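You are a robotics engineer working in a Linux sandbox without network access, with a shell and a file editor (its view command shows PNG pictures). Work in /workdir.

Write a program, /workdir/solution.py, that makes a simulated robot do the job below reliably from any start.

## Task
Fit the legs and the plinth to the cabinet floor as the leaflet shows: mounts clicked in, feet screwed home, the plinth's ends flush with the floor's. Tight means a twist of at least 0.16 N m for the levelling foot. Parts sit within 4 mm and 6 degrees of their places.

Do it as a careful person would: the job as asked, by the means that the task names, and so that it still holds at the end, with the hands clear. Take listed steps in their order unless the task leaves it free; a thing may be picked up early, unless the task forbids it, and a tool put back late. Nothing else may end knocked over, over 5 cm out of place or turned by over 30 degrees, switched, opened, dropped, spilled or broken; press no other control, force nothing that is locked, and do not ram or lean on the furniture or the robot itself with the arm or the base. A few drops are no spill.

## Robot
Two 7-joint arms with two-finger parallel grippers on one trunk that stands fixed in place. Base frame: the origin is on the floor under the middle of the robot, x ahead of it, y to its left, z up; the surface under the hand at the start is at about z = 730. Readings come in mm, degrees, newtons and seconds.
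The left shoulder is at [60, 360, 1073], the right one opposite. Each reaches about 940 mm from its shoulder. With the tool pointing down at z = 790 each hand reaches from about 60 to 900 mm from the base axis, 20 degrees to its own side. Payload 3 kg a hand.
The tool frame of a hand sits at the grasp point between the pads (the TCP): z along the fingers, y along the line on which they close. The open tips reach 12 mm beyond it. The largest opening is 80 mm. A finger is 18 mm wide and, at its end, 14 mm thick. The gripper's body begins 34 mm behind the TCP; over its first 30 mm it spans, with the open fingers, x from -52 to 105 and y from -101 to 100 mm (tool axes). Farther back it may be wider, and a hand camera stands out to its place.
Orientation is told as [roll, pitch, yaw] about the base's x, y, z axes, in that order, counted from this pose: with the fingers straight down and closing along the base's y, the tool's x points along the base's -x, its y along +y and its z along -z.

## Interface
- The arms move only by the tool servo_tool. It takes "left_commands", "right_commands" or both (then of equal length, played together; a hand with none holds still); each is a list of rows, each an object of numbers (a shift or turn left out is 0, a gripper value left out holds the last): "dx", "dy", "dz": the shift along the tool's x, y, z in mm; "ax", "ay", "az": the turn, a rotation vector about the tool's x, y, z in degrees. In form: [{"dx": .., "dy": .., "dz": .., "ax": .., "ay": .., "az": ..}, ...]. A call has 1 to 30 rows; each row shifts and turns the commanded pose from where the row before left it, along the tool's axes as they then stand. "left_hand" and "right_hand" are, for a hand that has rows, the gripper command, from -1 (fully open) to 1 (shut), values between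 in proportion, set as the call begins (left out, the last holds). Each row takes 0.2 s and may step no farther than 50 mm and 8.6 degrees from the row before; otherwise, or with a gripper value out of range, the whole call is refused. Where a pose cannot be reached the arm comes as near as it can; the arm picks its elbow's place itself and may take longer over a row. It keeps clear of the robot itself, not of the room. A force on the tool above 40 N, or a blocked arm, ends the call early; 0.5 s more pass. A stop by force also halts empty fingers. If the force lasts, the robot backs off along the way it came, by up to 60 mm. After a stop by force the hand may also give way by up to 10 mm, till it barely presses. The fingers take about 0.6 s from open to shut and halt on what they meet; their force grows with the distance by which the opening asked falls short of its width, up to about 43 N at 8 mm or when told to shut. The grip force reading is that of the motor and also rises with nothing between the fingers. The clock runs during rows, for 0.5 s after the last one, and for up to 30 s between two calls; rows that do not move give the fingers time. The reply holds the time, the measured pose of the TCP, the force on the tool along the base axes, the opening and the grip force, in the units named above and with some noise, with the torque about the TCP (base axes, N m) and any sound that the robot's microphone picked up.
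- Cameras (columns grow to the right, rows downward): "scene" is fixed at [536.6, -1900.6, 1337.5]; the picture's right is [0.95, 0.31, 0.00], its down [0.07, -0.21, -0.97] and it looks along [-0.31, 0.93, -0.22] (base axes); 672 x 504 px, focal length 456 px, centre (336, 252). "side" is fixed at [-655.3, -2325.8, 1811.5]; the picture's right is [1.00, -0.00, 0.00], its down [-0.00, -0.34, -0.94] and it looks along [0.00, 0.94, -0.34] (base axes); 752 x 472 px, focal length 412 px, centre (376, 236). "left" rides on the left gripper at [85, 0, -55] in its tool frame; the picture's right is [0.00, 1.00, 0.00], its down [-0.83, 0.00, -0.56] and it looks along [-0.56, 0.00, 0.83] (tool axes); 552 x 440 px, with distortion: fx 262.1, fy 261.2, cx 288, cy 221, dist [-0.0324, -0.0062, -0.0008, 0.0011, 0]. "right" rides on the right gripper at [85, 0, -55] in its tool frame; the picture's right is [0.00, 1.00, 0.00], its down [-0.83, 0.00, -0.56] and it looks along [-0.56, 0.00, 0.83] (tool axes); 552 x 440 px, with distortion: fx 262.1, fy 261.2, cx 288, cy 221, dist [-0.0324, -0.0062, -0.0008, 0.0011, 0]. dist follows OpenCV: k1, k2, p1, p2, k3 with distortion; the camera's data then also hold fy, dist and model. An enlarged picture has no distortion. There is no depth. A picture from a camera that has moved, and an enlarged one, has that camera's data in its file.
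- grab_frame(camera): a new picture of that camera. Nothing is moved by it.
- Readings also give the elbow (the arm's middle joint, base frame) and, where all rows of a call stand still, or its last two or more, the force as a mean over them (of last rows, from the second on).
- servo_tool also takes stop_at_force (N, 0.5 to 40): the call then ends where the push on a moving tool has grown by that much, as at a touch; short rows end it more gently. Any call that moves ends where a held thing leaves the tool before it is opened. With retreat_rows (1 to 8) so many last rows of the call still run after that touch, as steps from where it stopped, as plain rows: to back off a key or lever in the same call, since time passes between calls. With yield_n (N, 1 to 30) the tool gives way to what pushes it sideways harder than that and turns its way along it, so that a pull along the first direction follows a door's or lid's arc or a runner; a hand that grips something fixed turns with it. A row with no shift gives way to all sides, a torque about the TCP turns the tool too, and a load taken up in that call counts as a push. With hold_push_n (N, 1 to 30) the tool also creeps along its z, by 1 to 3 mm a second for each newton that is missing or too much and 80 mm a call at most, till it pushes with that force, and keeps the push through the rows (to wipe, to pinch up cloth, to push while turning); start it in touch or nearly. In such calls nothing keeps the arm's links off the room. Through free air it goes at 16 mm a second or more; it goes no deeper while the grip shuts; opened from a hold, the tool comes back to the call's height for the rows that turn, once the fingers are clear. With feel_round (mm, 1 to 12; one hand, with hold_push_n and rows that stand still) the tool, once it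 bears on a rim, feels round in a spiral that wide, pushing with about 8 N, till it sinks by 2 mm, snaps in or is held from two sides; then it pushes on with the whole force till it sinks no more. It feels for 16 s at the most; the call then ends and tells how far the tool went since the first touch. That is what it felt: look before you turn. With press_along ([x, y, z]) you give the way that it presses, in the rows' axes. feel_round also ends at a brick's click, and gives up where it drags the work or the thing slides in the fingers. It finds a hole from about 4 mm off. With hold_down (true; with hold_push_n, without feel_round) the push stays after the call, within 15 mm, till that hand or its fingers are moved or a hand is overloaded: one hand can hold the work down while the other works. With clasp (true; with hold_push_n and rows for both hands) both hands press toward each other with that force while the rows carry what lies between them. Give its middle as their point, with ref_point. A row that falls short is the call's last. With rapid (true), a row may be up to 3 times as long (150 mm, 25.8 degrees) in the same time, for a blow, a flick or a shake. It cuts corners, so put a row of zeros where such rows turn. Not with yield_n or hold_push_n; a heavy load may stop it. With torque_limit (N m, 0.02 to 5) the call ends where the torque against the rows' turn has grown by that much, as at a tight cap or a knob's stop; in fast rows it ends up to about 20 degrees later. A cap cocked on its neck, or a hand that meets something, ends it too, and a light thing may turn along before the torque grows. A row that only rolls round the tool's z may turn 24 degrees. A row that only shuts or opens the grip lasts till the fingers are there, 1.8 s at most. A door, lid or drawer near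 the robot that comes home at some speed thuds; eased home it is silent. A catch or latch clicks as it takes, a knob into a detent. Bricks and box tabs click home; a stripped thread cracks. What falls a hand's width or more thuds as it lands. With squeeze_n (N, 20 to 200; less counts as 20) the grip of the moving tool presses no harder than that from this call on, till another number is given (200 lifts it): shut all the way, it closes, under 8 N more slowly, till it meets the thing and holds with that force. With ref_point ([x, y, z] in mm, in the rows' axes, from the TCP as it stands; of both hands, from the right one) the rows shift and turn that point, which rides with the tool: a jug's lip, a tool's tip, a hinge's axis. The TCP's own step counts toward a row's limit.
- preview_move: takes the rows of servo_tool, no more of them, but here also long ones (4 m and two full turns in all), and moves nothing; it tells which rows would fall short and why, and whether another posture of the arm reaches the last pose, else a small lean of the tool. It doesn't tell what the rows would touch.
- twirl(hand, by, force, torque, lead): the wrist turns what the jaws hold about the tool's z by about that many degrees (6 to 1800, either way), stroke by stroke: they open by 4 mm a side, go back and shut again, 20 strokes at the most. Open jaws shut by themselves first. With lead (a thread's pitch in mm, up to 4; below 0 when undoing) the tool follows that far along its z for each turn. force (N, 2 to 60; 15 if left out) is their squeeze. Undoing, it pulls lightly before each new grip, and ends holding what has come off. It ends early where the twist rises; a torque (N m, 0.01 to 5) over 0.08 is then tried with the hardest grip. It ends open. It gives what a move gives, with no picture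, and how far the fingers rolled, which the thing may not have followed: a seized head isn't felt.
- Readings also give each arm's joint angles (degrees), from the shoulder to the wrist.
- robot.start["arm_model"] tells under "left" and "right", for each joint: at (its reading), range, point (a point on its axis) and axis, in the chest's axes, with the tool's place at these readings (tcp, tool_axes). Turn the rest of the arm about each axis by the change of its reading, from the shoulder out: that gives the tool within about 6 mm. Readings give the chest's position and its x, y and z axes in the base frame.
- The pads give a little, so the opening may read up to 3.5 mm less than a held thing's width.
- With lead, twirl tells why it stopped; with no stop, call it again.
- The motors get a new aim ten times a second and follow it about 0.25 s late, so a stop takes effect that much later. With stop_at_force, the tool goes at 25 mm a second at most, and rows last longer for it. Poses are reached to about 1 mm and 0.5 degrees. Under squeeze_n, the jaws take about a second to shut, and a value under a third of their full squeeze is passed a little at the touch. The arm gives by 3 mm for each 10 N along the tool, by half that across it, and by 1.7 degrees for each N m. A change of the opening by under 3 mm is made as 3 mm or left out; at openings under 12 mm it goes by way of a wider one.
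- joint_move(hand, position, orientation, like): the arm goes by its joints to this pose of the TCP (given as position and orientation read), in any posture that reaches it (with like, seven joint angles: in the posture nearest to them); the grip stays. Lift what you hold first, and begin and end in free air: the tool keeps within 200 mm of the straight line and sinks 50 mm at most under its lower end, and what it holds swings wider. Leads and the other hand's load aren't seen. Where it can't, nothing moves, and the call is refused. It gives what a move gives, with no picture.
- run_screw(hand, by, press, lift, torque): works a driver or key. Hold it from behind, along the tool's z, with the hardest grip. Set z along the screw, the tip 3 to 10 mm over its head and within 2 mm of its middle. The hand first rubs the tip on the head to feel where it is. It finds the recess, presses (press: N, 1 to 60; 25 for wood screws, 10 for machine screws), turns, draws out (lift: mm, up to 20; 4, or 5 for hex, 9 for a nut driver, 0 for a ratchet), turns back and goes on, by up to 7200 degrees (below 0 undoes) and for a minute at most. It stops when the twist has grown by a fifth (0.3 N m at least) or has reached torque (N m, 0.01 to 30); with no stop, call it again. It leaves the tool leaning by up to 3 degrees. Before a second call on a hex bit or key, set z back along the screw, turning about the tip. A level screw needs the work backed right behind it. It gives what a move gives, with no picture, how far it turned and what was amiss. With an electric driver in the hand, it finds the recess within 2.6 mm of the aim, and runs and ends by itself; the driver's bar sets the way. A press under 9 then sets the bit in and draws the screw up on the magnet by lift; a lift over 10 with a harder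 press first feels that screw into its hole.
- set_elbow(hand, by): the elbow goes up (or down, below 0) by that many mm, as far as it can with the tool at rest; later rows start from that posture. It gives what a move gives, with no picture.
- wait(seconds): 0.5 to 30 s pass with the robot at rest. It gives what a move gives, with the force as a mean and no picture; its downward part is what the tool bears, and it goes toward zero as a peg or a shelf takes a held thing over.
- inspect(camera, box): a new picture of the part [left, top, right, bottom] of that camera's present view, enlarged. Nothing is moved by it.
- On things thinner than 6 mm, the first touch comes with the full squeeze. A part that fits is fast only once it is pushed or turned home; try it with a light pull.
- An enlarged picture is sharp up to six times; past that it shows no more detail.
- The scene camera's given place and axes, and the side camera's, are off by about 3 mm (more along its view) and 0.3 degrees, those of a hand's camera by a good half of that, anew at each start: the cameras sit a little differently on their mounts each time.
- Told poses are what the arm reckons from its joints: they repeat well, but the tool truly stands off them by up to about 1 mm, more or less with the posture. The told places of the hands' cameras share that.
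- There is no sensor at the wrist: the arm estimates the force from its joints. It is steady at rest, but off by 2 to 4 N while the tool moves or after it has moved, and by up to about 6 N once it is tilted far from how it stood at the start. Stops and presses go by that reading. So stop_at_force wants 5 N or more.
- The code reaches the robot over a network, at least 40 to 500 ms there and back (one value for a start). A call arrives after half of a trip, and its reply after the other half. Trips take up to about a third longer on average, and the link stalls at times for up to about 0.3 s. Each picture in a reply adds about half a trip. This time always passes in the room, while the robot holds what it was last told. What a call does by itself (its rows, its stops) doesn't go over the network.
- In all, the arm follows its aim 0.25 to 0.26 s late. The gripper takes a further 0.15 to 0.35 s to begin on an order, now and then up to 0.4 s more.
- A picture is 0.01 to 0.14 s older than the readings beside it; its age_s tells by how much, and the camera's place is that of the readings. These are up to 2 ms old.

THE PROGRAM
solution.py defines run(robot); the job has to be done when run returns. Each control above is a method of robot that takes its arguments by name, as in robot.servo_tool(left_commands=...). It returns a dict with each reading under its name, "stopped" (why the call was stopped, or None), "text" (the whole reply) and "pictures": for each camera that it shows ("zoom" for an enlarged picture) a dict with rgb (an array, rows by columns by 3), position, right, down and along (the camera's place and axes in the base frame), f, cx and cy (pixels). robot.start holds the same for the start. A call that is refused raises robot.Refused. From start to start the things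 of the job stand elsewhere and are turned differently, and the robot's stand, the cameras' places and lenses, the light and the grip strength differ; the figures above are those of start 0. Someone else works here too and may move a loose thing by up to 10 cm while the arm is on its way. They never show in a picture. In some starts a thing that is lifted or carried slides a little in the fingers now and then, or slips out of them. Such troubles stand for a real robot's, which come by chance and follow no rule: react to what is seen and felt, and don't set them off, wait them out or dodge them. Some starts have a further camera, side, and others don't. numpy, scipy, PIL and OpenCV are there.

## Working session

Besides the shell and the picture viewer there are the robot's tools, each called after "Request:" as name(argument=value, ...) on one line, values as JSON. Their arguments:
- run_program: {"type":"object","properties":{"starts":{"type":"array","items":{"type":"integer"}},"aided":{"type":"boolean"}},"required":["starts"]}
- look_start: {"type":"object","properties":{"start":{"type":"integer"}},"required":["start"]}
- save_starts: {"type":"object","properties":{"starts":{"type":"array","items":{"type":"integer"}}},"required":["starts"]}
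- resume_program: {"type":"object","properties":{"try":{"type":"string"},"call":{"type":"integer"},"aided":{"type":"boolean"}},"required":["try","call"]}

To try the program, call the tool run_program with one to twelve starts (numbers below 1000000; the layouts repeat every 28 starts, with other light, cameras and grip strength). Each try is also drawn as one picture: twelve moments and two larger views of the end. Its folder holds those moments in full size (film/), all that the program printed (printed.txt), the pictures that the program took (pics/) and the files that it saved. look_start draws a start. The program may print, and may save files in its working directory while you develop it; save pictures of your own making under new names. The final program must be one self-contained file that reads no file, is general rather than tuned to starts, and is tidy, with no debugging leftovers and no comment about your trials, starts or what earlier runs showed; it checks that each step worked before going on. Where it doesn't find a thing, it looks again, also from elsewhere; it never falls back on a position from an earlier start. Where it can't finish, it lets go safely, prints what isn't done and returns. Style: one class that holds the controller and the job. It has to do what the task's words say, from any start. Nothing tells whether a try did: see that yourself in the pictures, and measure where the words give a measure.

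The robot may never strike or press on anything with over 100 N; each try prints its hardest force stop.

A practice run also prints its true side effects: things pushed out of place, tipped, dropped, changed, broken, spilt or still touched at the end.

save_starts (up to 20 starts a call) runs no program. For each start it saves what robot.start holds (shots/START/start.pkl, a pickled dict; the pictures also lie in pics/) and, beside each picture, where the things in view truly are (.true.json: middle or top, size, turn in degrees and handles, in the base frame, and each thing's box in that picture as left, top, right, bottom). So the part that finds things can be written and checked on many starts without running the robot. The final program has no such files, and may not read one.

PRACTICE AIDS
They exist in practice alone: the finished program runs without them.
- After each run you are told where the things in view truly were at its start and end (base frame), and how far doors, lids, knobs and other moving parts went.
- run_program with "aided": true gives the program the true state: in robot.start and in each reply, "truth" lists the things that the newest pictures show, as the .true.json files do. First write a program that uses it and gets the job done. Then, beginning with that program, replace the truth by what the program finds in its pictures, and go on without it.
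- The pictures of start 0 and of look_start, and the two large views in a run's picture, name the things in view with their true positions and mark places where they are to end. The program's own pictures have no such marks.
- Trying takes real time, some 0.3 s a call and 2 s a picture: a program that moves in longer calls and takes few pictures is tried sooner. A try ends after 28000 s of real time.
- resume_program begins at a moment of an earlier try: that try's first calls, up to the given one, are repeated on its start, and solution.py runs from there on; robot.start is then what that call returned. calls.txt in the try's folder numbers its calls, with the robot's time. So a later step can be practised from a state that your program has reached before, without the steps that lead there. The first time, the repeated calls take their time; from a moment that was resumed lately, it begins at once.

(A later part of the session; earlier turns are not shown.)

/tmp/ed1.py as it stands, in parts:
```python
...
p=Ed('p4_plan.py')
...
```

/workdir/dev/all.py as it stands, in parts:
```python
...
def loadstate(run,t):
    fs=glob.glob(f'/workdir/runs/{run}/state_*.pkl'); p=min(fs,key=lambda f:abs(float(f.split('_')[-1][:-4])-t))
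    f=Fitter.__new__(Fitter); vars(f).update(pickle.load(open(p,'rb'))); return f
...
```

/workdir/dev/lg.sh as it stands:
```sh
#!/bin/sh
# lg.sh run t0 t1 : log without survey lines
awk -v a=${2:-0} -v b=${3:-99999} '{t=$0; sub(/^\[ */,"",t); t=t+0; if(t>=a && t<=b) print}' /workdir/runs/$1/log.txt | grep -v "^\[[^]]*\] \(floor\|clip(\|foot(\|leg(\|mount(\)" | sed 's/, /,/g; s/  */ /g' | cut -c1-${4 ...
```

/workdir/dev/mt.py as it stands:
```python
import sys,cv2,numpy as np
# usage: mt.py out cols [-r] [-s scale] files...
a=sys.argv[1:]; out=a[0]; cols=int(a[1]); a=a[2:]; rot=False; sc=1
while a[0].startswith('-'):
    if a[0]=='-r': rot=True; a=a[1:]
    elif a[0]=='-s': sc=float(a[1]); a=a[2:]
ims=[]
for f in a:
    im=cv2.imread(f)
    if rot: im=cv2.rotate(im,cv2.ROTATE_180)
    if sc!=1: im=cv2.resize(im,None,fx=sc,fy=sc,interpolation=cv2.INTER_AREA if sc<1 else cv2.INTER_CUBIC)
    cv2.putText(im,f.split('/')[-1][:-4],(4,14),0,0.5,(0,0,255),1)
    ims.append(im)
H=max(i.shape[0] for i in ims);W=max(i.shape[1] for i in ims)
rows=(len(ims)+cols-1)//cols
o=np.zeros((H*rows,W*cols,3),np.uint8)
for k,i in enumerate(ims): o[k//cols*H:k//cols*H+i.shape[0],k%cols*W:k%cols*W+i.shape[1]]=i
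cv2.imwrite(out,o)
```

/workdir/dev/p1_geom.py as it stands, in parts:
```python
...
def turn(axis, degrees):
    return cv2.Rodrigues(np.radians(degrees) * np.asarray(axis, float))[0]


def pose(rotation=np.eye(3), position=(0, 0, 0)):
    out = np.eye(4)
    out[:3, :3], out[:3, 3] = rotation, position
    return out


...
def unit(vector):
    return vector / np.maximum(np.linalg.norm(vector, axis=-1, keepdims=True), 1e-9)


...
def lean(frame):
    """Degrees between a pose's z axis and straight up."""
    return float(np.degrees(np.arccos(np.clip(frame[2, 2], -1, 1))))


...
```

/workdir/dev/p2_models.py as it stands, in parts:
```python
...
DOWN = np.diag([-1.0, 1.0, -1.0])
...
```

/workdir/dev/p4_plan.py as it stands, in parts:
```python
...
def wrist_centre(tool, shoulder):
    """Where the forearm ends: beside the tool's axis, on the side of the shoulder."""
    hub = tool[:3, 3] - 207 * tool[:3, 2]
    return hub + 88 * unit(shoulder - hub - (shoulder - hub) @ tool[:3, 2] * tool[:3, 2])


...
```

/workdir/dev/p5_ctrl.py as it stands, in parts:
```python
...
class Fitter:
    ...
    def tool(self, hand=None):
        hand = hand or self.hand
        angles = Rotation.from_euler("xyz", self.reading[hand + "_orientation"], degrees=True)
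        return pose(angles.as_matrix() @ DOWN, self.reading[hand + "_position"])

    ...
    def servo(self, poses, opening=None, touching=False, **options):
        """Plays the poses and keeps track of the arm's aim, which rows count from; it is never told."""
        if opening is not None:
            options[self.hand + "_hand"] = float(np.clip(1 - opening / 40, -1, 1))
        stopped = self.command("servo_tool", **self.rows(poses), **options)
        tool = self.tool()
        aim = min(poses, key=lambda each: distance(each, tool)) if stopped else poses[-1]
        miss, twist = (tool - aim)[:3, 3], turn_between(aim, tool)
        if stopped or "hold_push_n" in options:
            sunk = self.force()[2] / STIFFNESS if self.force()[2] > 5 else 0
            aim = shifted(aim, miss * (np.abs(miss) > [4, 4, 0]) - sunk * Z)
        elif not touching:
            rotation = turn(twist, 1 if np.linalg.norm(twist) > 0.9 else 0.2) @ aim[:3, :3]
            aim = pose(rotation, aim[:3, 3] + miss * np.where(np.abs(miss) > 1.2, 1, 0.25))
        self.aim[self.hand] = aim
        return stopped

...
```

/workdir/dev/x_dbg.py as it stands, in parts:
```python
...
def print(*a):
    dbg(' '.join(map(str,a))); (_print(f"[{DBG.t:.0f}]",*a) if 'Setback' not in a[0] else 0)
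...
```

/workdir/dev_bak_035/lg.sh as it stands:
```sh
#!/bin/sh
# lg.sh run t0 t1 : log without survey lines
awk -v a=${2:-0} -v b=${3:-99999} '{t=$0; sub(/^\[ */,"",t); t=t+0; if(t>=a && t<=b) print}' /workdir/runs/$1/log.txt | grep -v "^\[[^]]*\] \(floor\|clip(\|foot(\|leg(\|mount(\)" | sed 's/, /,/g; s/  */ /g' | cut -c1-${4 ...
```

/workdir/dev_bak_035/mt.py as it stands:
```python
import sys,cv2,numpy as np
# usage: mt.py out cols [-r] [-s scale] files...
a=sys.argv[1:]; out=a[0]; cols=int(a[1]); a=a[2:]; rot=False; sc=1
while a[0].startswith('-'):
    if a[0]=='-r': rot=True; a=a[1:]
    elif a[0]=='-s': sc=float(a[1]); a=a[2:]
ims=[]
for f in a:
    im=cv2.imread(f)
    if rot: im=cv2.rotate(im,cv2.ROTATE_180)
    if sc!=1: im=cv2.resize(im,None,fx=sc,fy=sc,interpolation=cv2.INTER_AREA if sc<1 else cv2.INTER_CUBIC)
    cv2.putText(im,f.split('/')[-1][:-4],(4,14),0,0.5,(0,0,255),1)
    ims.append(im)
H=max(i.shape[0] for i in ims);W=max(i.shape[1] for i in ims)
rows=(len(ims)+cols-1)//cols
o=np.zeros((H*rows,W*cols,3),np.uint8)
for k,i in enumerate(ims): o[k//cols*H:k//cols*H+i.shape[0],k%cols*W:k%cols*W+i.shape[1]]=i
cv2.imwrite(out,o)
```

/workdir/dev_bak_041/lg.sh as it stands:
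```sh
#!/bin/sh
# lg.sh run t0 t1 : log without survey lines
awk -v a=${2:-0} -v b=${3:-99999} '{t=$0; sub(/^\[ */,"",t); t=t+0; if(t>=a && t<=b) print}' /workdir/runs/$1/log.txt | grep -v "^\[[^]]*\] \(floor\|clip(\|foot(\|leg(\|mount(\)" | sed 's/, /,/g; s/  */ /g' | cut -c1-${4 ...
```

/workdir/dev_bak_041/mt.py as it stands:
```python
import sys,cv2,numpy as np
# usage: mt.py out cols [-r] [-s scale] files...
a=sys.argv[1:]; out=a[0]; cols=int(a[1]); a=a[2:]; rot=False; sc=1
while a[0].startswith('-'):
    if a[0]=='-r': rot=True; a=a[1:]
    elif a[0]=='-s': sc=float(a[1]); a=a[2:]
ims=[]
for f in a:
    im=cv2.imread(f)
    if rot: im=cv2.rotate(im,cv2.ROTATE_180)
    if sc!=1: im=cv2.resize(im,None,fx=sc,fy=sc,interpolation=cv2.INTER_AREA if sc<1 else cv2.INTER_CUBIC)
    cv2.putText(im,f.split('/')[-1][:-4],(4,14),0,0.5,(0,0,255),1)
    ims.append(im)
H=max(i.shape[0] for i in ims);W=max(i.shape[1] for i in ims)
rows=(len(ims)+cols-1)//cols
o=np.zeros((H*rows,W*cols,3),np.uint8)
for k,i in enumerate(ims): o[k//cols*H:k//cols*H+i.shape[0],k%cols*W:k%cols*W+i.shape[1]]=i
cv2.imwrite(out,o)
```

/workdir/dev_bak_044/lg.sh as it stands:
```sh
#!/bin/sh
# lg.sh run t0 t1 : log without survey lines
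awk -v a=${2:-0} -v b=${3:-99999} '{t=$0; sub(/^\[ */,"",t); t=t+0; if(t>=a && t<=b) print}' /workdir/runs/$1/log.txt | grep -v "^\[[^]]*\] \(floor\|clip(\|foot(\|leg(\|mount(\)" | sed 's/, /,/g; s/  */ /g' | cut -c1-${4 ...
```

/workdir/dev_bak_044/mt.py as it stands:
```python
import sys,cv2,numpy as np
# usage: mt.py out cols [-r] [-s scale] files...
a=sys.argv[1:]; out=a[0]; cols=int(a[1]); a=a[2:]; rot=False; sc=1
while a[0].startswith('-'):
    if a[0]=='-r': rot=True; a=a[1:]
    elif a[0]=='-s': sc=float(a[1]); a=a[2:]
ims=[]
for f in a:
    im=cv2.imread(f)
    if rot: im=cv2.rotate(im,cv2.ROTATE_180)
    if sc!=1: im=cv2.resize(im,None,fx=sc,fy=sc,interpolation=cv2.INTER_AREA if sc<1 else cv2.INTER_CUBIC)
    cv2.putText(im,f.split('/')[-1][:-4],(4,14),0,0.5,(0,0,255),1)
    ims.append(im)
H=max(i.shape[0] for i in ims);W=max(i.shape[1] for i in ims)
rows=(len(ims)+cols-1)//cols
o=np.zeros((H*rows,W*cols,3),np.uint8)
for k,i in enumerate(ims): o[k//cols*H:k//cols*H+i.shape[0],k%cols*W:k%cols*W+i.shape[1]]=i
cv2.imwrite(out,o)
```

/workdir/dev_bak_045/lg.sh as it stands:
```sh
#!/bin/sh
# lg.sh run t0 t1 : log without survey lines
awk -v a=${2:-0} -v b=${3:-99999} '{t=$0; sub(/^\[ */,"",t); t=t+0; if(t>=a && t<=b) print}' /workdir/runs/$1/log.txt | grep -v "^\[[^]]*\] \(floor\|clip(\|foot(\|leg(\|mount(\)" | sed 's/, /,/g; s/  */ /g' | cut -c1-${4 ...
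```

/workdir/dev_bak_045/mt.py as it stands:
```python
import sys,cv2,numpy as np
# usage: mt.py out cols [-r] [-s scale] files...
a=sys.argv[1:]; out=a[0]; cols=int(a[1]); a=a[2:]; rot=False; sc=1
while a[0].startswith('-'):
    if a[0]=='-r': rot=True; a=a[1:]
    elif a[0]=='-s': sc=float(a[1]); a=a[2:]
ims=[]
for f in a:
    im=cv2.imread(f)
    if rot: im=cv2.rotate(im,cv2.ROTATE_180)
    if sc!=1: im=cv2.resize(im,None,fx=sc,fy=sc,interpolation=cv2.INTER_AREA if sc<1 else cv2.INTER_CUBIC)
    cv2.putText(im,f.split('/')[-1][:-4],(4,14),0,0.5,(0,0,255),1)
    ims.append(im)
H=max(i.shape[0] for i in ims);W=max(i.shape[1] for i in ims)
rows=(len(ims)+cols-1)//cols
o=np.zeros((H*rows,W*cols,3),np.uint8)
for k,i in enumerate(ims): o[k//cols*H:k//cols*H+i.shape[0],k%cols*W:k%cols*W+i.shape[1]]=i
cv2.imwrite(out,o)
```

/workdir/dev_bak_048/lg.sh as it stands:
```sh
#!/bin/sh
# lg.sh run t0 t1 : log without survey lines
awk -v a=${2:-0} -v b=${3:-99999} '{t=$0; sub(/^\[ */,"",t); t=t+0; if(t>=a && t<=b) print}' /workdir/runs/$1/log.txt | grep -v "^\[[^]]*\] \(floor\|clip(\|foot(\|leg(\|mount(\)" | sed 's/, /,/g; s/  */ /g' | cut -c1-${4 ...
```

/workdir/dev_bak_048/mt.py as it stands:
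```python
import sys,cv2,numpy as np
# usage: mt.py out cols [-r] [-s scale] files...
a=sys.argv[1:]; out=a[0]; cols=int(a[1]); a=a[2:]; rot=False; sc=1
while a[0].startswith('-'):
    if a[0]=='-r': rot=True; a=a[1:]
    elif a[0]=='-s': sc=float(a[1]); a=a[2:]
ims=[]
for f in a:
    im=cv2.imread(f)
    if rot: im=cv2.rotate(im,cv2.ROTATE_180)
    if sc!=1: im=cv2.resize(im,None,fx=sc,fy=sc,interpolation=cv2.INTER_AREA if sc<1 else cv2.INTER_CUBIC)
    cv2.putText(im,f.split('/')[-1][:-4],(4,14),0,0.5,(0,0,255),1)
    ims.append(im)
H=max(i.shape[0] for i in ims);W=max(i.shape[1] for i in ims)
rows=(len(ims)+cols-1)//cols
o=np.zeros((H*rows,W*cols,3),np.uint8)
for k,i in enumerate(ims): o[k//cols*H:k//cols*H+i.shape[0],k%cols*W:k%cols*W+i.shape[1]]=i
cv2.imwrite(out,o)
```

```bash
cd /workdir && dev/lg.sh 048_start28 225 431 170 | grep -v "hover\|carry\| held \| seat " | head -44; awk '$1>385 && $1<436' runs/048_start28/moves.txt | sed 's/  */ /g; s/, /,/g; s/F\[[^]]*\]//; s/servo_tool//' | cut -c1-140 | head -24
```

```text
[ 228s] unwind left -95 [-132. 86. 131. 142. -54. 110. -61.]
[ 233s] now 10 [ -27. -41. -8. 149. -5. 72. -112.] None
[ 233s] by way of the park to [380.1,82.5,828.6] yaw 179.9 lean 180.0
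[ 240s] f015 examine mount 0.93 d[0.7,0.2,-0.2] r[0.0,0.1,0.0]
[ 246s] by way of the park to [380.8,82.7,828.6] yaw 179.9 lean 180.0
[ 277s] enter mount [0.13,-0.01,0.75] (rim 10.6) [-0.7 0.9 0.2]
[ 282s] servo_tool left [640.5,262.6,779.3] F[-4.9,-1.9,30.3] gap 29.1 snap 
[ 282s] pressed [-0.1 -0.14 -0.54] [-4.9 -1.9 30.3] snap
[ 294s] by way of the park to [640.7,262.7,844.8] yaw -179.7 lean 179.9
[ 301s] f018 fitted mount 0.91 d[-0.2,0.0,-1.0] r[0.0,0.2,0.2]
[ 301s] pick mount [399.0,383.0,748.0] lean 0 left yaw -74 tilt 0 z 764.6 cost 3.1 real 392
[ 309s] f019 examine mount 0.90 d[0.3,-0.6,-1.0] r[-0.0,-0.0,-0.3]
[ 316s] Setback: the fingers met something on the way to a mount.
[ 332s] by way of the park to [394.8,150.0,1078.6] yaw 180.0 lean 165.8
[ 346s] by way of the park to [748.3,150.0,1088.1] yaw -0.0 lean 155.8
[ 360s] unwind left -111 [-148. 69. 132. 144. -44. 94. -73.]
[ 366s] now 10 [ -26. -41. -9. 148. -6. 72. -111.] None
[ 366s] by way of the park to [748.3,450.0,1088.1] yaw -0.0 lean 155.8
[ 393s] pick mount [454.0,393.0,748.0] lean 27 left yaw 15 tilt 27 z 762.7 cost 4.0 real 472
[ 408s] unwind right -112 [-148. 69. 132. 145. -44. 94. -73.]
[ 413s] now 9 [ -27. -41. -8. 149. -6. 72. -111.] None
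[ 420s] f020 examine mount 0.89 d[1.3,0.2,-1.6] r[-0.7,0.8,-0.6]
[ 426s] Setback: the fingers met something on the way to a mount.
[ 431s] route [394.8,450.0,1078.6] yaw 180.0 lean 165.8 left hand would fall short: row 2,3,4 (row 2: joint 5,6 at its end (1 is at the shoulder); short by 41.0 mm and 11
[ 431s] route [394.8,450.0,1078.6] yaw 180.0 lean 165.8 left hand would fall short: row 3,4,5,6 (row 3: joint 5,6 at its end (1 is at the shoulder); short by 10.0 mm and 
[ 431s] route [394.8,450.0,1078.6] yaw 180.0 lean 165.8 left hand would fall short: row 1,2,3,4 (row 1: joint 5,6 at its end (1 is at the shoulder); short by 19.0 mm and 
[ 431s] route [394.8,450.0,1078.6] yaw 180.0 lean 165.8 left hand would fall short: row 1,2,3,4,5,6 (row 1: joint 5,6 at its end (1 is at the shoulder); short by 19.0 mm 
[ 431s] Setback: no free way for the hand.
 389.6  right [748.6,-150.6,1089.9]  gap 80.0 [-0.1,24.4,-179.7] J[-34,34,64,96,-51,52,-134] ['right_hand']
 392.9  right [747.4,-450.2,1088.1]  gap 80.0 [-0.3,24.5,-179.9] J[-70,36,73,104,-44,46,-162] ['right_hand']
 407.6  right [329.4,-558.9,1118.4]  gap 80.0 [0.0,0.0,79.7] J[-148,69,132,145,-44,94,-73] ['right_hand']
 413.2 joint_move right [329.3,-559.0,1118.3]  gap 80.0 [0.0,0.3,79.8] J[-27,-41,-8,149,-6,72,-111] ['hand','position','orientation','like']
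 417.4  left [446.2,390.6,950.9]  gap 80.0 [-0.1,-26.7,15.4] J[-26,-22,34,171,33,3,-9] ['left_hand']
 420.0  left [447.7,389.9,828.1]  gap 80.0 [-0.1,-26.6,15.1] J[-28,17,34,167,34,-32,-16] ['left_hand']
 422.3  left [448.3,391.4,827.1]  gap 44.0 [-0.1,-25.8,14.1] J[-28,16,34,167,33,-30,-17] ['left_hand']
 424.1  left [449.1,390.8,793.8]  gap 44.0 [-0.3,-25.5,14.5] J[19,23,-20,166,-2,-33,18] []
 425.2  left [449.1,391.3,793.7]  gap 44.0 [-0.3,-25.5,14.5] J[19,23,-20,166,-2,-33,18] ['stop_at_force']
 426.3  left [449.1,391.3,793.7]  gap 44.0 [-0.3,-25.5,14.5] J[19,23,-20,166,-2,-33,18] ['stop_at_force']
 427.3  left [449.1,391.3,793.7]  gap 44.0 [-0.3,-25.5,14.5] J[19,23,-20,166,-2,-33,18] []
 429.7  left [448.5,390.8,896.8]  gap 44.0 [-0.5,-25.8,14.5] J[34,-3,-20,164,71,-13,-45] []
 431.4  left [448.5,391.4,949.3]  gap 44.0 [-0.6,-26.1,14.6] J[44,-7,-35,146,138,-20,-120] []
 433.8  left [448.0,391.5,949.2]  gap 44.0 [-0.7,-26.0,14.6] J[45,-7,-36,146,139,-20,-121] []
 434.9  left [448.1,391.3,950.2]  gap 44.0 [-0.7,-26.0,14.6] J[45,-7,-36,146,139,-21,-121] []
```

```bash
cd /workdir && grep -h "by way\|unwind\|  now" runs/048_start30/log.txt | sed 's/  */ /g' | cut -c1-100 | head -34
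```

```text
[ 288s] unwind left -49 [ -85. -54. 38. 147. 30. 82. -146.]
[ 290s] now 10 [ -27. -41. -8. 148. -5. 73. -111.] None
[ 319s] unwind right -47 [ -84. -52. 37. 147. 29. 80. -144.]
[ 322s] now 11 [ -26. -41. -9. 148. -6. 72. -111.] None
[ 616s] by way of the park to [801.6, -171.3, 862.4] yaw 177.2 lean 180.0
[ 631s] by way of the park to [800.1, -171.2, 861.0] yaw 173.0 lean 180.0
[ 693s] by way of the park to [641.5, -62.0, 886.9] yaw -179.3 lean 179.9
[ 710s] by way of the park to [575.6, -411.4, 862.1] yaw 159.0 lean 172.5
[ 722s] by way of the park to [574.8, -410.3, 861.0] yaw 156.0 lean 172.5
[ 758s] unwind right -110 [-147. 70. 132. 144. -44. 95. -73.]
[ 764s] now 11 [ -26. -41. -9. 148. -6. 73. -111.] None
[ 764s] by way of the park to [748.3, -150.0, 1088.1] yaw -0.0 lean 155.8
[ 832s] by way of the park to [320.6, -127.1, 863.3] yaw -115.1 lean 165.0
[ 843s] by way of the park to [321.8, -127.7, 861.0] yaw -105.5 lean 165.0
[ 896s] by way of the park to [641.7, 162.1, 889.6] yaw -29.9 lean 164.4
[ 1001s] unwind right -102 [-139. 79. 131. 143. -50. 103. -66.]
[ 1007s] now 10 [ -26. -41. -8. 148. -6. 72. -111.] None
[ 1007s] by way of the park to [394.8, -450.0, 1078.6] yaw 180.0 lean 165.8
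[ 1082s] by way of the park to [425.6, -134.8, 810.0] yaw -179.3 lean 164.8
[ 1094s] by way of the park to [424.1, -134.1, 812.7] yaw 180.0 lean 165.3
[ 1133s] by way of the park to [380.7, -141.2, 861.0] yaw -65.3 lean 180.0
[ 1146s] by way of the park to [379.9, -143.1, 861.0] yaw -70.1 lean 180.0
[ 1196s] by way of the park to [545.1, -63.3, 888.8] yaw -150.0 lean 179.7
[ 1212s] by way of the park to [419.6, -39.7, 816.2] yaw -164.3 lean 180.0
[ 1225s] by way of the park to [419.0, -40.3, 816.0] yaw -170.2 lean 180.0
[ 1368s] by way of the park to [639.1, -62.8, 913.2] yaw -143.3 lean 180.0
[ 1387s] by way of the park to [378.0, 62.7, 817.5] yaw -148.3 lean 180.0
[ 1400s] by way of the park to [376.4, 61.8, 816.0] yaw -149.7 lean 180.0
[ 1539s] by way of the park to [639.9, 160.3, 912.5] yaw -127.8 lean 180.0
[ 1708s] by way of the park to [393.9, -255.1, 817.3] yaw 179.9 lean 180.0
[ 1720s] by way of the park to [393.7, -253.8, 816.0] yaw 173.9 lean 180.0
[ 1868s] by way of the park to [545.2, 160.6, 912.4] yaw -130.5 lean 180.0
```

```bash
cd /workdir && show(){ awk -v a=$2 -v b=$3 '$1>a && $1<b' runs/$1/moves.txt | sed 's/  */ /g; s/, /,/g; s/F\[[^]]*\]//; s/servo_tool//; s/gap [0-9.]*//; s/\[.[a-z_]*.\]$//' | cut -c1-110; }; show 048_start30 604 650 | head -22; echo; show 048_start30 1695 1730 | head -12; echo; dev/lg.sh 048_start54 560 600 210 | tail -8; dev/lg.sh 048_start54 1640 1880 130 | grep -v "f[0-9][0-9][0-9] \|carry" | head -50
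```

```text
 605.0  left [329.6,561.4,1119.6]   [0.0,-0.2,-80.1] J[-28,-41,-8,148,-5,72,-112] 
 609.2  right [800.6,-171.3,948.8]   [-0.2,0.3,-2.8] J[-134,-65,118,61,54,81,-3] 
 611.3  right [800.4,-171.5,861.9]   [-0.2,0.1,-2.7] J[-134,-71,120,63,58,74,-4] 
 616.3  right [330.1,-560.5,1121.6]   [0.3,0.0,79.8] J[-69,-46,26,147,19,76,-134] 
 621.1  right [801.6,-171.7,948.8]   [-0.1,0.2,-2.6] J[-134,-65,118,60,54,81,-3] 
 623.9  right [801.5,-171.0,862.1]   [-0.1,0.2,-2.6] J[-134,-71,121,63,57,74,-4] 
 625.8  right [800.2,-171.3,861.0]   [-0.1,0.2,-7.2] J[-134,-71,121,63,58,74,0] 
 630.8  right [330.7,-559.6,1120.9]   [-0.2,0.1,79.9] J[-67,-45,25,148,18,75,-134] 
 636.5  right [799.4,-171.6,949.1]   [0.1,-0.1,-6.9] J[-134,-64,119,62,53,79,2] 
 638.7  right [799.2,-171.5,860.6]   [0.0,-0.1,-6.9] J[-134,-70,122,64,56,72,0] 
 640.1  right [799.9,-171.0,829.7]   [0.0,-0.2,-6.9] J[-134,-72,124,64,58,70,0] []
 642.2  right [800.0,-171.3,795.6]   [0.0,-0.1,-6.9] J[-136,-76,125,62,59,68,0] 
 644.5  right [799.9,-171.5,795.3]   [0.0,-0.1,-6.9] J[-136,-76,125,62,59,68,0] 
 646.1  right [799.5,-171.3,835.9]   [0.0,-0.1,-6.9] J[-134,-72,123,64,58,71,0] []
 648.9  right [669.0,-61.8,909.7]   [0.0,0.0,-0.2] J[-106,-55,116,93,53,67,-2] []

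 1697.0  left [327.6,559.0,1119.7]   [0.2,0.0,-79.8] J[-24,-42,-11,149,-8,73,-109] 
 1697.8  left [330.3,559.7,1119.8]   [0.2,0.1,-79.9] J[-24,-42,-11,148,-8,72,-109] 
 1701.1  right [393.5,-255.5,949.4]   [-0.6,0.2,-0.6] J[-53,-69,73,157,66,77,-29] 
 1704.5  right [393.3,-255.7,816.4]   [-0.2,0.3,-0.2] J[-63,-66,100,157,88,64,-36] 
 1708.2  right [329.4,-561.1,1119.5]   [0.3,-0.1,80.0] J[-67,-45,25,148,18,75,-134] 
 1711.6  right [394.1,-254.4,949.6]   [0.0,-0.1,-0.3] J[-53,-68,73,157,66,77,-30] 
 1714.3  right [393.3,-254.9,816.5]   [0.0,0.0,-0.2] J[-62,-65,100,157,88,63,-36] 
 1716.2  right [393.5,-253.6,816.2]   [0.0,0.0,-6.0] J[-62,-65,100,157,89,64,-30] 
 1720.0  right [330.3,-560.3,1119.9]   [0.0,-0.2,80.2] J[-65,-44,24,148,17,75,-133] 
 1724.2  right [394.0,-253.6,949.7]   [-0.3,0.1,-6.7] J[-53,-68,73,157,66,77,-23] 
 1726.9  right [394.5,-253.4,815.5]   [-0.1,0.2,-6.4] J[-63,-65,100,156,88,63,-30] 
 1728.3  right [393.6,-253.9,781.0]   [0.3,0.2,-5.9] J[-67,-66,107,155,94,61,-33] []

[ 576s] way [0.08,-0.03,-0.18] lean 0.2
[ 584s] enter clip [0.37,-0.33,-0.41] (rim 21) [-3.3 1.3 32.2]
[ 587s] pressed [ 0.37 -0.33 -0.41] [-2.7 1.7 30.3] 
[ 594s] route [330.0,-560.0,1120.0] yaw -100.0 lean 180.0 right hand would fall short: row 2,3,4,5,6,7 (row 2: joint 1 at its end (1 is at the shoulder); short by 38.0 mm and 4.0 degrees; another posture of the
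[ 594s] route [330.0,-560.0,1120.0] yaw -100.0 lean 180.0 right hand would fall short: row 3,4 (row 3: the arm would meet the other arm; short by 46.0 mm and 19.0 degrees; another posture of the arm reaches the
[ 594s] route [330.0,-560.0,1120.0] yaw -100.0 lean 180.0 right hand would fall short: row 4,5,6,7,8 (row 4: joint 5,6 at its end (1 is at the shoulder); short by 58.0 mm and 7.0 degrees; another posture of the
[ 594s] route [330.0,-560.0,1120.0] yaw -100.0 lean 180.0 right hand would fall short: row 3,4,5,6,7,8,9,10,11 (row 3: joint 5,6 at its end (1 is at the shoulder); short by 26.0 mm and 12.0 degrees; another pos
[ 594s] Setback: no free way for the hand.
[ 1647s] plinth in hand [-6.8 -0.1 -3.5] [ 0.1 0.6 -0. ]
[ 1650s] plinth in hand [-0. -0.1 0.5] [ 0.1 -0.3 0.1]
[ 1655s] plinth 23 [ 1.5 -0.2 23. ] [-0.2 0.6 0. ] [-8.3 -1.2 0.1]
[ 1658s] plinth 8 [ 1.3 -0.5 8.8] [-0.1 0.6 0. ] [-9.6 -1.4 3.6]
[ 1662s] plinth pressed [ 0.7 -0.6 4.8] [0. 0.1 0. ] [-11.2 2.6 18.6]
[ 1665s] plinth in hand [ 1.5 -0.3 2.3] [ 0.4 0.6 -0. ]
[ 1665s] plinth misses [[0.0,0.4,4.6],[0.2,0.4,1.3]]
[ 1670s] plinth in hand [-0.2 -0.3 0.3] [ 0.4 -0.1 0.1]
[ 1676s] plinth 23 [ 1.8 0.1 22.7] [0.2 0.7 0. ] [-8.9 1.6 1.3]
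[ 1678s] plinth 8 [ 1.7 -0.8 9. ] [0.2 0.7 0. ] [-12. -0.9 3.8]
[ 1683s] plinth pressed [ 0.4 -1.4 1.9] [0.2 0. 0. ] [-10.5 2.2 17. ]
[ 1685s] plinth in hand [ 0.8 -0.2 -0.5] [0.3 0.4 0. ]
[ 1685s] plinth misses [[-0.0,-1.0,3.6],[0.2,-1.0,0.9]]
[ 1690s] plinth in hand [-0.2 -0.3 0.5] [0.4 0. 0. ]
[ 1696s] plinth 23 [ 2.4 0. 22.5] [0.2 1. 0.1] [-10. 1.8 1.6]
[ 1699s] plinth 8 [ 2. -0.5 8.5] [0.2 0.9 0.1] [-12. 0.9 4.6]
[ 1703s] plinth pressed [ 0.6 -1. 2. ] [0.2 0.1 0. ] [-9.8 3.6 15.7]
[ 1705s] plinth in hand [ 0.5 -0.4 -0. ] [ 0.5 0.3 -0. ]
[ 1705s] plinth misses [[0.2,-0.2,3.3],[0.3,-0.2,0.6]]
[ 1710s] plinth in hand [-0.3 -0.4 -1. ] [0.5 0. 0. ]
[ 1716s] plinth 23 [ 3. -0.2 22.9] [0.1 1.2 0.1] [-11.2 0.4 3.2]
[ 1719s] plinth 8 [ 2.5 -0.7 11.4] [0.3 1. 0. ] [-15.8 0.1 11.5]
[ 1724s] plinth pressed [ 1. -0.6 2.9] [0.1 0.4 0. ] [-10.9 1.1 16.7]
[ 1726s] plinth in hand [ 0.7 -0.4 0.9] [ 0.6 0.4 -0. ]
[ 1726s] plinth misses [[0.4,0.3,3.3],[0.5,0.3,0.6]]
[ 1730s] Setback: the plinth didn't go into its clips.
[ 1790s] 
[ 1790s] pick plinth [737.0,52.0,778.0] lean 0 left yaw -92 tilt 0 z 804.5 cost 0.3 real 2074
[ 1818s] plinth in hand [-23.8 -0.1 -1.7] [0.3 0.4 0. ]
[ 1821s] plinth in hand [-0.4 -0.1 -0.5] [ 0.1 -0. 0. ]
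[ 1827s] plinth 23 [ 1.5 -0.4 22.4] [0. 0.6 0.1] [-5.9 -0.4 2.7]
[ 1830s] plinth 8 [ 1.4 -1.2 7.9] [0.1 0.5 0.1] [-8. -1.1 4.3]
[ 1834s] plinth pressed [ 0.7 -1.2 2.6] [0.3 0. 0. ] [-7.7 1.7 15.1]
[ 1836s] plinth in hand [ 0.5 -0.4 0.8] [0.6 0. 0. ]
[ 1836s] plinth misses [[0.4,-0.9,3.4],[0.6,-0.9,1.7]]
[ 1841s] plinth in hand [ 0.2 -0.3 -0.2] [0.3 0.2 0.1]
[ 1847s] plinth 23 [ 2.4 -0.1 22.6] [0.2 0.9 0.1] [-9.7 0.6 1.2]
[ 1850s] plinth 8 [ 2. -0.1 8.3] [0.2 0.9 0.1] [-11.6 0.2 4. ]
[ 1854s] plinth pressed [ 1.2 -0.1 2.1] [0.3 0.1 0. ] [-9.5 4. 18.7]
[ 1857s] plinth in hand [ 0.3 -0.4 0.9] [0.6 0. 0. ]
[ 1857s] plinth misses [[0.9,0.7,2.3],[1.1,0.7,0.0]]
[ 1864s] plinth misses [[-0.2,0.7,2.5],[-0.0,0.7,0.3]]
[ 1871s] Done.
```

```bash
cd /workdir && cat > /tmp/t2.py <<'P'
exec(open('/workdir/dev/all.py').read())
import re
def bend(tool,shoulder):
    way=wrist_centre(tool,shoulder)-shoulder; s=np.linalg.norm(way)
    dip=np.degrees(np.arccos(np.clip((393**2+s*s-327**2)/(2*393*s),-1,1)))+12
    under=turn(unit(np.cross(Z,way)),dip+90)@unit(way)
    return np.degrees(np.arcsin(under@tool[:3,2])),s,np.hypot(*way[:2])
rows=[]
for r in sorted(glob.glob('runs/048_*')):
    f=loadstate(r[5:],10)
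    for l in open(r+'/moves.txt'):
        m=re.search(r'(left|right) (\[[^]]*\]) F.*(\[[^]]*\]) J(\[[^]]*\])',l)
        h=m[1]; p,o,J=[eval(m[i]) for i in (2,3,4)]
        T=pose(Rotation.from_euler('xyz',o,degrees=True).as_matrix()@DOWN,p)
        rows.append((*bend(T,f.shoulder[h]),180-lean(T),p[2],*J,int(r.split('start')[1]),float(l.split()[0])))
R=np.array(rows); print(len(R))
print('J min',R[:,5:12].min(0),'max',R[:,5:12].max(0))
o=R[np.argsort(R[:,0])]; seen=set()
for r in o[:900]:
    k=(r[12],round(r[13]/60))
    if k not in seen and r[0]<3: seen.add(k); print(np.round(r).astype(int).tolist())
print('near'); seen=set()
for r in R[np.argsort(R[:,2])][:400]:
    k=(r[12],round(r[13]/60))
    if k not in seen and r[2]<232: seen.add(k); print(np.round(r).astype(int).tolist())
P
python3 /tmp/t2.py | head -60
```

```text
5786
J min [-163.  -91. -149.   34. -113.  -33. -209.] max [141.  86. 150. 171. 165. 132. 119.]
[-43, 310, 284, 46, 856, -60, -59, 110, 142, 146, 24, -81, 55, 682]
[-35, 330, 310, 46, 856, 135, 53, -64, 133, 149, 10, -83, 54, 595]
[-35, 331, 311, 46, 855, 135, 52, -63, 133, 150, 9, -85, 54, 521]
[-34, 349, 305, 34, 770, 10, 41, 34, 150, 2, -33, -29, 49, 351]
[-33, 258, 223, 26, 794, 19, 23, -20, 166, -2, -33, 18, 28, 425]
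[-29, 357, 314, 30, 756, 74, 37, -16, 147, 18, -28, 21, 40, 576]
[-28, 396, 380, 46, 860, 6, 26, 30, 124, 127, 11, -155, 48, 649]
[-25, 370, 342, 31, 796, 64, 31, -17, 146, 1, -25, 17, 31, 691]
[-24, 367, 342, 31, 803, 64, 30, -17, 146, 1, -24, 16, 31, 690]
[-22, 415, 374, 28, 752, 61, 38, -4, 137, 10, -22, 3, 35, 724]
[-22, 338, 316, 30, 807, 80, 28, -22, 151, 21, -22, 16, 40, 570]
[-20, 369, 345, 31, 797, 87, 35, -37, 146, 2, -19, 42, 47, 473]
[-19, 382, 363, 30, 814, 21, 27, 19, 128, -113, 11, 113, 55, 577]
[-14, 303, 260, 42, 751, -49, -56, 138, 154, 50, -6, -118, 54, 801]
[-13, 388, 360, 19, 760, 24, 33, -18, 141, -28, -13, 37, 30, 172]
[-12, 332, 300, 15, 747, -54, -83, 114, 144, 112, 57, -22, 30, 1104]
[-11, 346, 313, 34, 757, -150, -40, 128, 142, 106, 58, -172, 31, 456]
[-10, 583, 551, 37, 767, 24, 56, -19, 92, -54, -6, -107, 42, 338]
[-6, 346, 337, 19, 829, -3, 18, 8, 142, -74, 2, 78, 42, 1407]
[-5, 567, 553, 37, 832, 19, 46, -11, 98, -54, 0, -113, 42, 330]
[-4, 489, 481, 46, 861, 13, 31, 13, 114, 81, 28, -124, 31, 772]
[-4, 262, 236, 0, 751, 11, 18, -1, 165, -4, -4, 29, 49, 1108]
[-4, 262, 236, 0, 752, 11, 18, -1, 165, -4, -4, 29, 49, 1110]
[-3, 279, 252, 0, 746, 8, 21, -3, 161, -26, -2, 42, 30, 492]
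[-2, 271, 246, 0, 751, -2, 19, 2, 163, 11, -2, 7, 34, 1290]
[-2, 271, 245, 0, 751, -14, 20, 0, 160, -46, 0, 18, 34, 1357]
[-2, 288, 261, 0, 745, -114, -31, 142, 152, 82, 18, 14, 49, 553]
[-1, 265, 242, 0, 758, 23, 17, -1, 164, -20, -1, -30, 49, 170]
[-1, 490, 480, 32, 832, 38, 33, 11, 115, 66, 13, -33, 31, 131]
[0, 287, 263, 0, 750, -70, -68, 113, 152, 100, 60, -34, 30, 1730]
[0, 287, 263, 0, 752, 16, 20, -1, 160, 16, 0, 99, 30, 425]
[0, 291, 268, 0, 751, 32, 20, 0, 160, -13, 0, 28, 49, 967]
[1, 299, 277, 0, 752, -4, 20, -1, 158, 14, 1, 15, 31, 1328]
[1, 433, 426, 46, 858, -7, 27, 34, 127, 69, 29, -130, 48, 533]
[1, 433, 426, 46, 858, -31, 40, 58, 130, 44, 16, -115, 30, 513]
[1, 270, 252, 0, 769, -41, 18, 24, 159, -59, 8, -35, 28, 316]
[1, 303, 280, 0, 751, 29, 21, 1, 158, -5, 1, -96, 30, 1565]
[2, 292, 271, 0, 758, -10, 22, 21, 155, -59, 9, -8, 34, 310]
[2, 302, 279, 0, 751, 2, 20, -1, 158, 11, 2, 10, 55, 1255]
[2, 317, 295, 1, 751, -1, 23, 7, 153, -37, 4, 44, 42, 1441]
[2, 317, 293, 0, 746, -5, 24, 11, 152, -46, 6, -11, 35, 607]
[3, 222, 221, 26, 950, 45, -7, -36, 146, 139, -21, -121, 28, 507]
[3, 324, 300, 0, 745, -16, 24, 4, 153, -29, 4, 116, 30, 336]
near
[2, 219, 218, 27, 951, -26, -22, 34, 171, 33, 3, -9, 28, 417]
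[3, 222, 221, 26, 950, 45, -7, -36, 146, 139, -21, -121, 28, 504]
```

```bash
cd /workdir && for r in runs/045_* runs/048_*; do echo "${r#runs/} $(grep 'plinth misses' $r/log.txt | sed 's/.*misses //; s/ //g' | tail -3 | tr '\n' ' ') pressed $(grep 'plinth pressed' $r/log.txt | tail -1 | sed 's/.*pressed //; s/  */ /g' | cut -d']' -f1)"; done
```

```text
045_start29 [[0.0,0.7,-1.1],[1.2,0.7,-0.8]] [[-0.0,0.2,-1.1],[0.5,0.2,-0.6]]  pressed [ 1.1 1.2 -0.6
045_start37 [[-0.3,0.8,1.2],[0.1,0.8,0.4]] [[-0.1,0.7,-0.6],[0.3,0.7,-0.6]]  pressed [0.2 1.3 2.5
045_start41 [[1.8,0.2,0.2],[1.2,0.2,-0.9]] [[0.1,0.7,1.2],[0.0,0.7,0.3]]  pressed [1.6 0.1 0.2
045_start43 [[-0.5,0.2,2.6],[0.0,0.2,0.7]] [[0.0,0.4,1.4],[0.0,0.4,-0.0]]  pressed [ 0. -1.3 4.3
045_start46 [[1.1,0.2,1.2],[0.9,0.2,0.4]] [[-0.2,0.5,2.3],[0.1,0.5,0.2]]  pressed [ 1.5 -1.1 3.1
045_start47  pressed 
045_start49 [[0.9,1.4,-1.1],[1.6,1.4,-1.0]] [[-0.0,1.1,0.1],[-0.1,1.1,1.8]]  pressed [1.9 0.1 1.3
045_start50 [[0.5,-0.2,0.1],[-0.3,-0.2,-0.0]] [[0.0,-0.4,-0.0],[0.1,-0.4,-0.9]]  pressed [0.5 0.4 1.2
045_start52 [[-0.1,0.2,-0.3],[-0.3,0.2,0.6]] [[0.1,0.3,-1.7],[0.4,0.3,-0.4]]  pressed [ 0.3 -0.7 2.4
045_start53 [[0.9,0.7,-0.8],[1.8,0.7,-0.2]] [[0.2,1.4,-1.1],[0.1,1.4,-0.5]]  pressed [ 1.5 0.3 -0.5
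045_start54  pressed 
045_start55 [[1.6,0.8,-2.7],[1.4,0.8,-0.5]] [[0.9,1.4,-1.1],[0.7,1.4,0.8]]  pressed [ 2. 1.9 -1.2
048_start28  pressed 
048_start30 [[0.2,1.4,1.3],[0.8,1.4,-0.1]] [[-0.2,1.4,1.0],[0.2,1.4,-0.3]]  pressed [0.8 0.6 2.4
048_start31 [[1.4,1.0,-1.6],[2.4,1.0,-3.5]] [[0.4,1.3,-0.6],[0.5,1.3,-2.1]]  pressed [ 2.1 0.9 -2. 
048_start34 [[2.0,1.9,-2.7],[2.8,1.9,-0.3]] [[2.3,0.4,-2.7],[3.0,0.4,-0.6]] [[0.5,0.8,-1.0],[0.3,0.8,0.8]]  pressed [ 2.6 0.8 -1.6
048_start35 [[0.8,1.5,-0.1],[0.5,1.5,0.1]] [[0.2,1.4,0.0],[0.1,1.4,0.7]]  pressed [ 1. 1.2 -0.4
048_start40 [[1.2,1.2,-3.1],[1.8,1.2,-3.0]] [[0.4,1.2,-1.0],[0.7,1.2,-1.9]]  pressed [ 1.7 1.6 -3.2
048_start42 [[1.9,-0.4,-2.0],[2.0,-0.4,-0.6]] [[0.3,0.2,-0.5],[0.4,0.2,0.4]]  pressed [ 1.9 0.8 -0.3
048_start47 [[1.8,1.7,-3.1],[1.2,1.7,-1.4]] [[0.4,-1.7,-0.4],[0.4,-1.7,-1.3]]  pressed [ 1.5 -0.2 -0.6
048_start48 [[-0.1,2.8,0.3],[-0.3,2.8,1.4]] [[-0.0,1.6,0.6],[-0.2,1.6,0.5]] [[0.1,2.4,-3.2],[0.3,2.3,0.0]]  pressed [ 0.4 0.9 -0.3
048_start49 [[0.5,1.0,0.3],[0.5,1.0,0.1]] [[-0.0,0.9,0.3],[-0.2,0.9,0.4]]  pressed [0.7 0.9 0.8
048_start54 [[0.4,-0.9,3.4],[0.6,-0.9,1.7]] [[0.9,0.7,2.3],[1.1,0.7,0.0]] [[-0.2,0.7,2.5],[-0.0,0.7,0.3]]  pressed [ 1.2 -0.1 2.1
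048_start55 [[2.1,-1.3,-3.2],[0.8,-1.3,-0.8]] [[0.7,0.6,-1.3],[0.8,0.6,0.1]]  pressed [ 1.9 1.9 -1.2
```

```bash
cd /workdir && dev/lg.sh 048_start42 590 1560 140 | grep -v "hover\|carry\| held \| seat \|unwind\|  *now \|^\[[^]]*\] *$\|enter\|pressed\| fitted " | head -60
```

```text
[ 590s] f085 line clip 0.73 d[-1.1,7.7,-1.0] r[-0.0,0.7,-0.0]
[ 590s] way [0.78,-0.14,-3.19] lean 0.5
[ 595s] f088 line clip 0.81 d[-0.0,0.0,-0.0] r[-0.0,-0.0,-0.0]
[ 597s] f090 line clip 0.74 d[-1.3,8.1,-0.9] r[-0.0,0.6,-0.0]
[ 597s] way [0.01,0.08,-1.01] lean 0.1
[ 600s] f093 line clip 0.80 d[-0.0,0.0,0.0] r[-0.0,0.2,-0.0]
[ 602s] f095 line clip 0.74 d[-1.2,9.1,-0.5] r[-0.0,0.8,-0.0]
[ 602s] way [-0.15,0.05,-0.18] lean 0.2
[ 626s] awkward [('foot',[886.0,-122.0,746.0],None),('foot',[821.0,-313.0,746.0],None),('leg',[730.0,-229.0,742.0],None)]
[ 626s] pick leg [730.0,-229.0,742.0] lean 89 right yaw -179 tilt 17 z 760.0 cost 15.6 real 781
[ 637s] f098 examine leg 0.79 d[-0.0,-0.2,3.4] r[16.0,0.9,0.9]
[ 649s] Setback: the leg isn't between the fingers.
[ 699s] strays [('leg',2622,[728.0,-232.0,746.0],84),('leg',-493,[575.0,93.0,774.0],144),('leg',-208,[843.0,215.0,774.0],180),('leg',410,[71
[ 728s] f099 study leg 0.70 d[0.6,4.7,-1.3] r[33.5,3.6,0.9]
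[ 728s] f100 study leg 0.70 d[0.6,4.7,-1.3] r[33.5,3.6,0.9]
[ 728s] awkward [('foot',[886.0,-122.0,746.0],None),('leg',[728.0,-227.0,745.0],None)]
[ 728s] pick leg [728.0,-227.0,745.0] lean 89 right yaw -170 tilt 1 z 764.9 cost 19.9 real 865
[ 751s] f101 examine leg 0.87 d[2.1,-2.4,0.2] r[0.0,0.3,0.4]
[ 760s] Setback: the leg isn't between the fingers.
[ 809s] strays [('leg',2354,[727.0,-244.0,746.0],84),('foot',1906,[716.0,-239.0,742.0],8),('leg',2411,[732.0,-244.0,746.0],84),('foot',1913,
[ 842s] f102 study leg 0.81 d[-2.3,6.4,-3.1] r[82.1,9.3,13.6]
[ 842s] f103 study leg 0.81 d[-2.3,6.4,-3.1] r[82.1,9.3,13.6]
[ 842s] strays [('foot',1278,[818.0,-312.0,742.0],23),('foot',-219,[575.0,93.0,774.0],85),('foot',223,[709.0,-229.0,742.0],47),('foot',216,[
[ 868s] f104 study foot 0.50 d[-0.0,1.8,-1.0] r[2.7,10.0,10.9]
[ 868s] f105 study foot 0.50 d[-0.0,1.8,-1.0] r[2.7,10.0,10.9]
[ 888s] f106 study foot 0.65 d[2.0,-0.1,0.6] r[-8.1,12.1,-8.0]
[ 888s] f107 study foot 0.65 d[2.0,-0.1,0.6] r[-8.1,12.1,-8.0]
[ 888s] awkward [('foot',[886.0,-122.0,746.0],None),('leg',[729.0,-238.0,743.0],None),('foot',[820.0,-312.0,743.0],None)]
[ 888s] pick foot [820.0,-312.0,743.0] lean 37 right yaw -162 tilt 0 z 747.9 cost 4.4 real 986
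[ 899s] f108 examine foot 0.83 d[1.4,1.3,4.7] r[-1.3,-2.2,-7.9]
[ 928s] f110 examine foot 0.79 d[-0.0,0.3,-0.1] r[0.1,0.0,2.4]
[ 928s] awkward [('foot',[886.0,-122.0,746.0],None),('leg',[729.0,-238.0,743.0],None)]
[ 928s] pick foot [886.0,-122.0,746.0] lean 0 right yaw -164 tilt 23 z 757.7 cost 4.7 real 1018
[ 940s] f111 examine foot 0.71 d[0.8,0.0,1.9] r[0.0,0.0,-8.8]
[ 969s] f113 examine foot 0.91 d[3.6,-3.8,0.0] r[-0.0,0.0,-4.9]
[ 969s] awkward [('leg',[729.0,-238.0,743.0],None)]
[ 969s] pick leg [459.0,-74.0,770.0] lean 0 right yaw 9 tilt 0 z 797.1 cost 0.0 real 1052
[ 980s] f114 examine leg 0.82 d[-6.2,1.2,0.4] r[0.1,-0.1,6.7]
[ 1016s] pick leg [727.0,-452.0,770.0] lean 0 right yaw -33 tilt 0 z 797.4 cost 0.0 real 1107
[ 1024s] f118 examine leg 0.85 d[-3.5,4.8,0.2] r[-0.0,-0.1,-27.2]
[ 1072s] pick leg [412.0,-338.0,770.0] lean 0 right yaw 1 tilt 15 z 797.1 cost 1.1 real 1165
[ 1079s] f122 examine leg 0.88 d[0.4,-1.1,1.2] r[-0.0,-0.1,4.4]
[ 1122s] shove leg right [788.8,-237.6,754.9] yaw 90.0 lean 150.0 -> [ 704. -238. 755.]
[ 1191s] strays [('leg',2155,[648.0,-242.0,746.0],84),('leg',2387,[722.0,-244.0,746.0],94),('leg',2673,[706.0,-241.0,746.0],84),('leg',-226,
[ 1221s] f126 study leg 0.59 d[-32.3,7.9,-2.9] r[15.2,75.9,-162.4]
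[ 1221s] f127 study leg 0.59 d[-32.3,7.9,-2.9] r[15.2,75.9,-162.4]
[ 1252s] f128 study leg 0.67 d[-57.1,9.2,-2.2] r[18.3,7.9,2.9]
[ 1252s] f129 study leg 0.67 d[-57.1,9.2,-2.2] r[18.3,7.9,2.9]
[ 1252s] shove leg right [707.2,-232.2,755.8] yaw 90.0 lean 150.0 -> [ 622. -232. 756.]
[ 1326s] strays [('leg',2238,[573.0,-236.0,746.0],84),('leg',2047,[566.0,-236.0,754.0],84),('leg',1809,[735.0,-244.0,750.0],82),('leg',618,[
[ 1357s] f130 study leg 0.66 d[-1.6,2.1,-1.1] r[-35.2,3.4,-0.3]
[ 1357s] f131 study leg 0.66 d[-1.6,2.1,-1.1] r[-35.2,3.4,-0.3]
[ 1383s] f132 study leg 0.73 d[-5.1,3.3,-1.6] r[-34.3,9.7,1.5]
[ 1383s] f133 study leg 0.73 d[-5.1,3.3,-1.6] r[-34.3,9.7,1.5]
[ 1383s] pick leg [567.0,-233.0,744.0] lean 93 right yaw -1 tilt 19 z 764.9 cost 25.3 real 1424
[ 1407s] f134 examine leg 0.85 d[-0.9,2.0,1.5] r[0.7,-2.2,0.3]
[ 1407s] pick foot [471.0,-265.0,745.0] lean 0 right yaw -2 tilt 0 z 751.6 cost 0.0 real 1444
[ 1423s] f135 examine foot 0.65 d[-0.6,-0.0,0.3] r[-0.0,-0.1,1.1]
[ 1446s] f137 examine foot 0.64 d[-0.5,0.3,0.2] r[-0.1,-0.1,10.8]
[ 1446s] shove leg right [625.4,-230.5,762.1] yaw 90.0 lean 150.0 -> [ 540. -231. 762.]
```

```bash
cd /workdir && for s in 40 47 34; do grep "pick plinth" runs/048_start$s/log.txt | tail -1 | cut -c1-100; grep " plinth plinth\| plinth clip" runs/048_start$s/log.txt | tail -3; done; a=$(ls runs/048_start40/f[0-9]*.jpg | tail -2); b=$(ls runs/048_start47/f[0-9]*.jpg | tail -2); python3 dev/mt.py /tmp/m.png 2 $a $b
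```

```text
[ 1370s] pick plinth [724.0, -73.0, 778.0] lean 0 right yaw 91 tilt 0 z 804.8 cost 0.0 real 1619
[ 1426s]   f145 plinth plinth 0.63 d[0.0, 1.0, -1.8] r[-0.2, -0.8, -0.0]
[ 1426s]   f146 plinth plinth 0.63 d[0.0, 1.0, -1.8] r[-0.2, -0.8, -0.0]
[ 1426s]   f147 plinth clip 0.82 d[0.0, 0.8, -0.4] r[0.0, -0.0, 0.0]
[ 1320s] pick plinth [838.0, -33.0, 779.0] lean 0 left yaw -81 tilt 23 z 811.1 cost 12.5 real 1519
[ 1380s]   f120 plinth plinth 0.63 d[0.0, -6.3, 3.7] r[-0.2, -0.5, -0.0]
[ 1380s]   f121 plinth plinth 0.63 d[0.0, -6.3, 3.7] r[-0.2, -0.5, -0.0]
[ 1380s]   f122 plinth clip 0.93 d[0.0, -3.1, 4.6] r[-0.0, -0.0, 0.0]
[ 1492s] pick plinth [774.0, -76.0, 780.0] lean 0 right yaw 86 tilt 0 z 806.3 cost 0.1 real 1658
[ 1581s]   f140 plinth plinth 0.67 d[0.0, 0.4, 0.8] r[-0.3, -0.5, -0.0]
[ 1581s]   f141 plinth plinth 0.67 d[0.0, 0.4, 0.8] r[-0.3, -0.5, -0.0]
[ 1581s]   f142 plinth clip 0.86 d[-0.0, -0.3, 0.9] r[-0.0, 0.0, -0.0]
```

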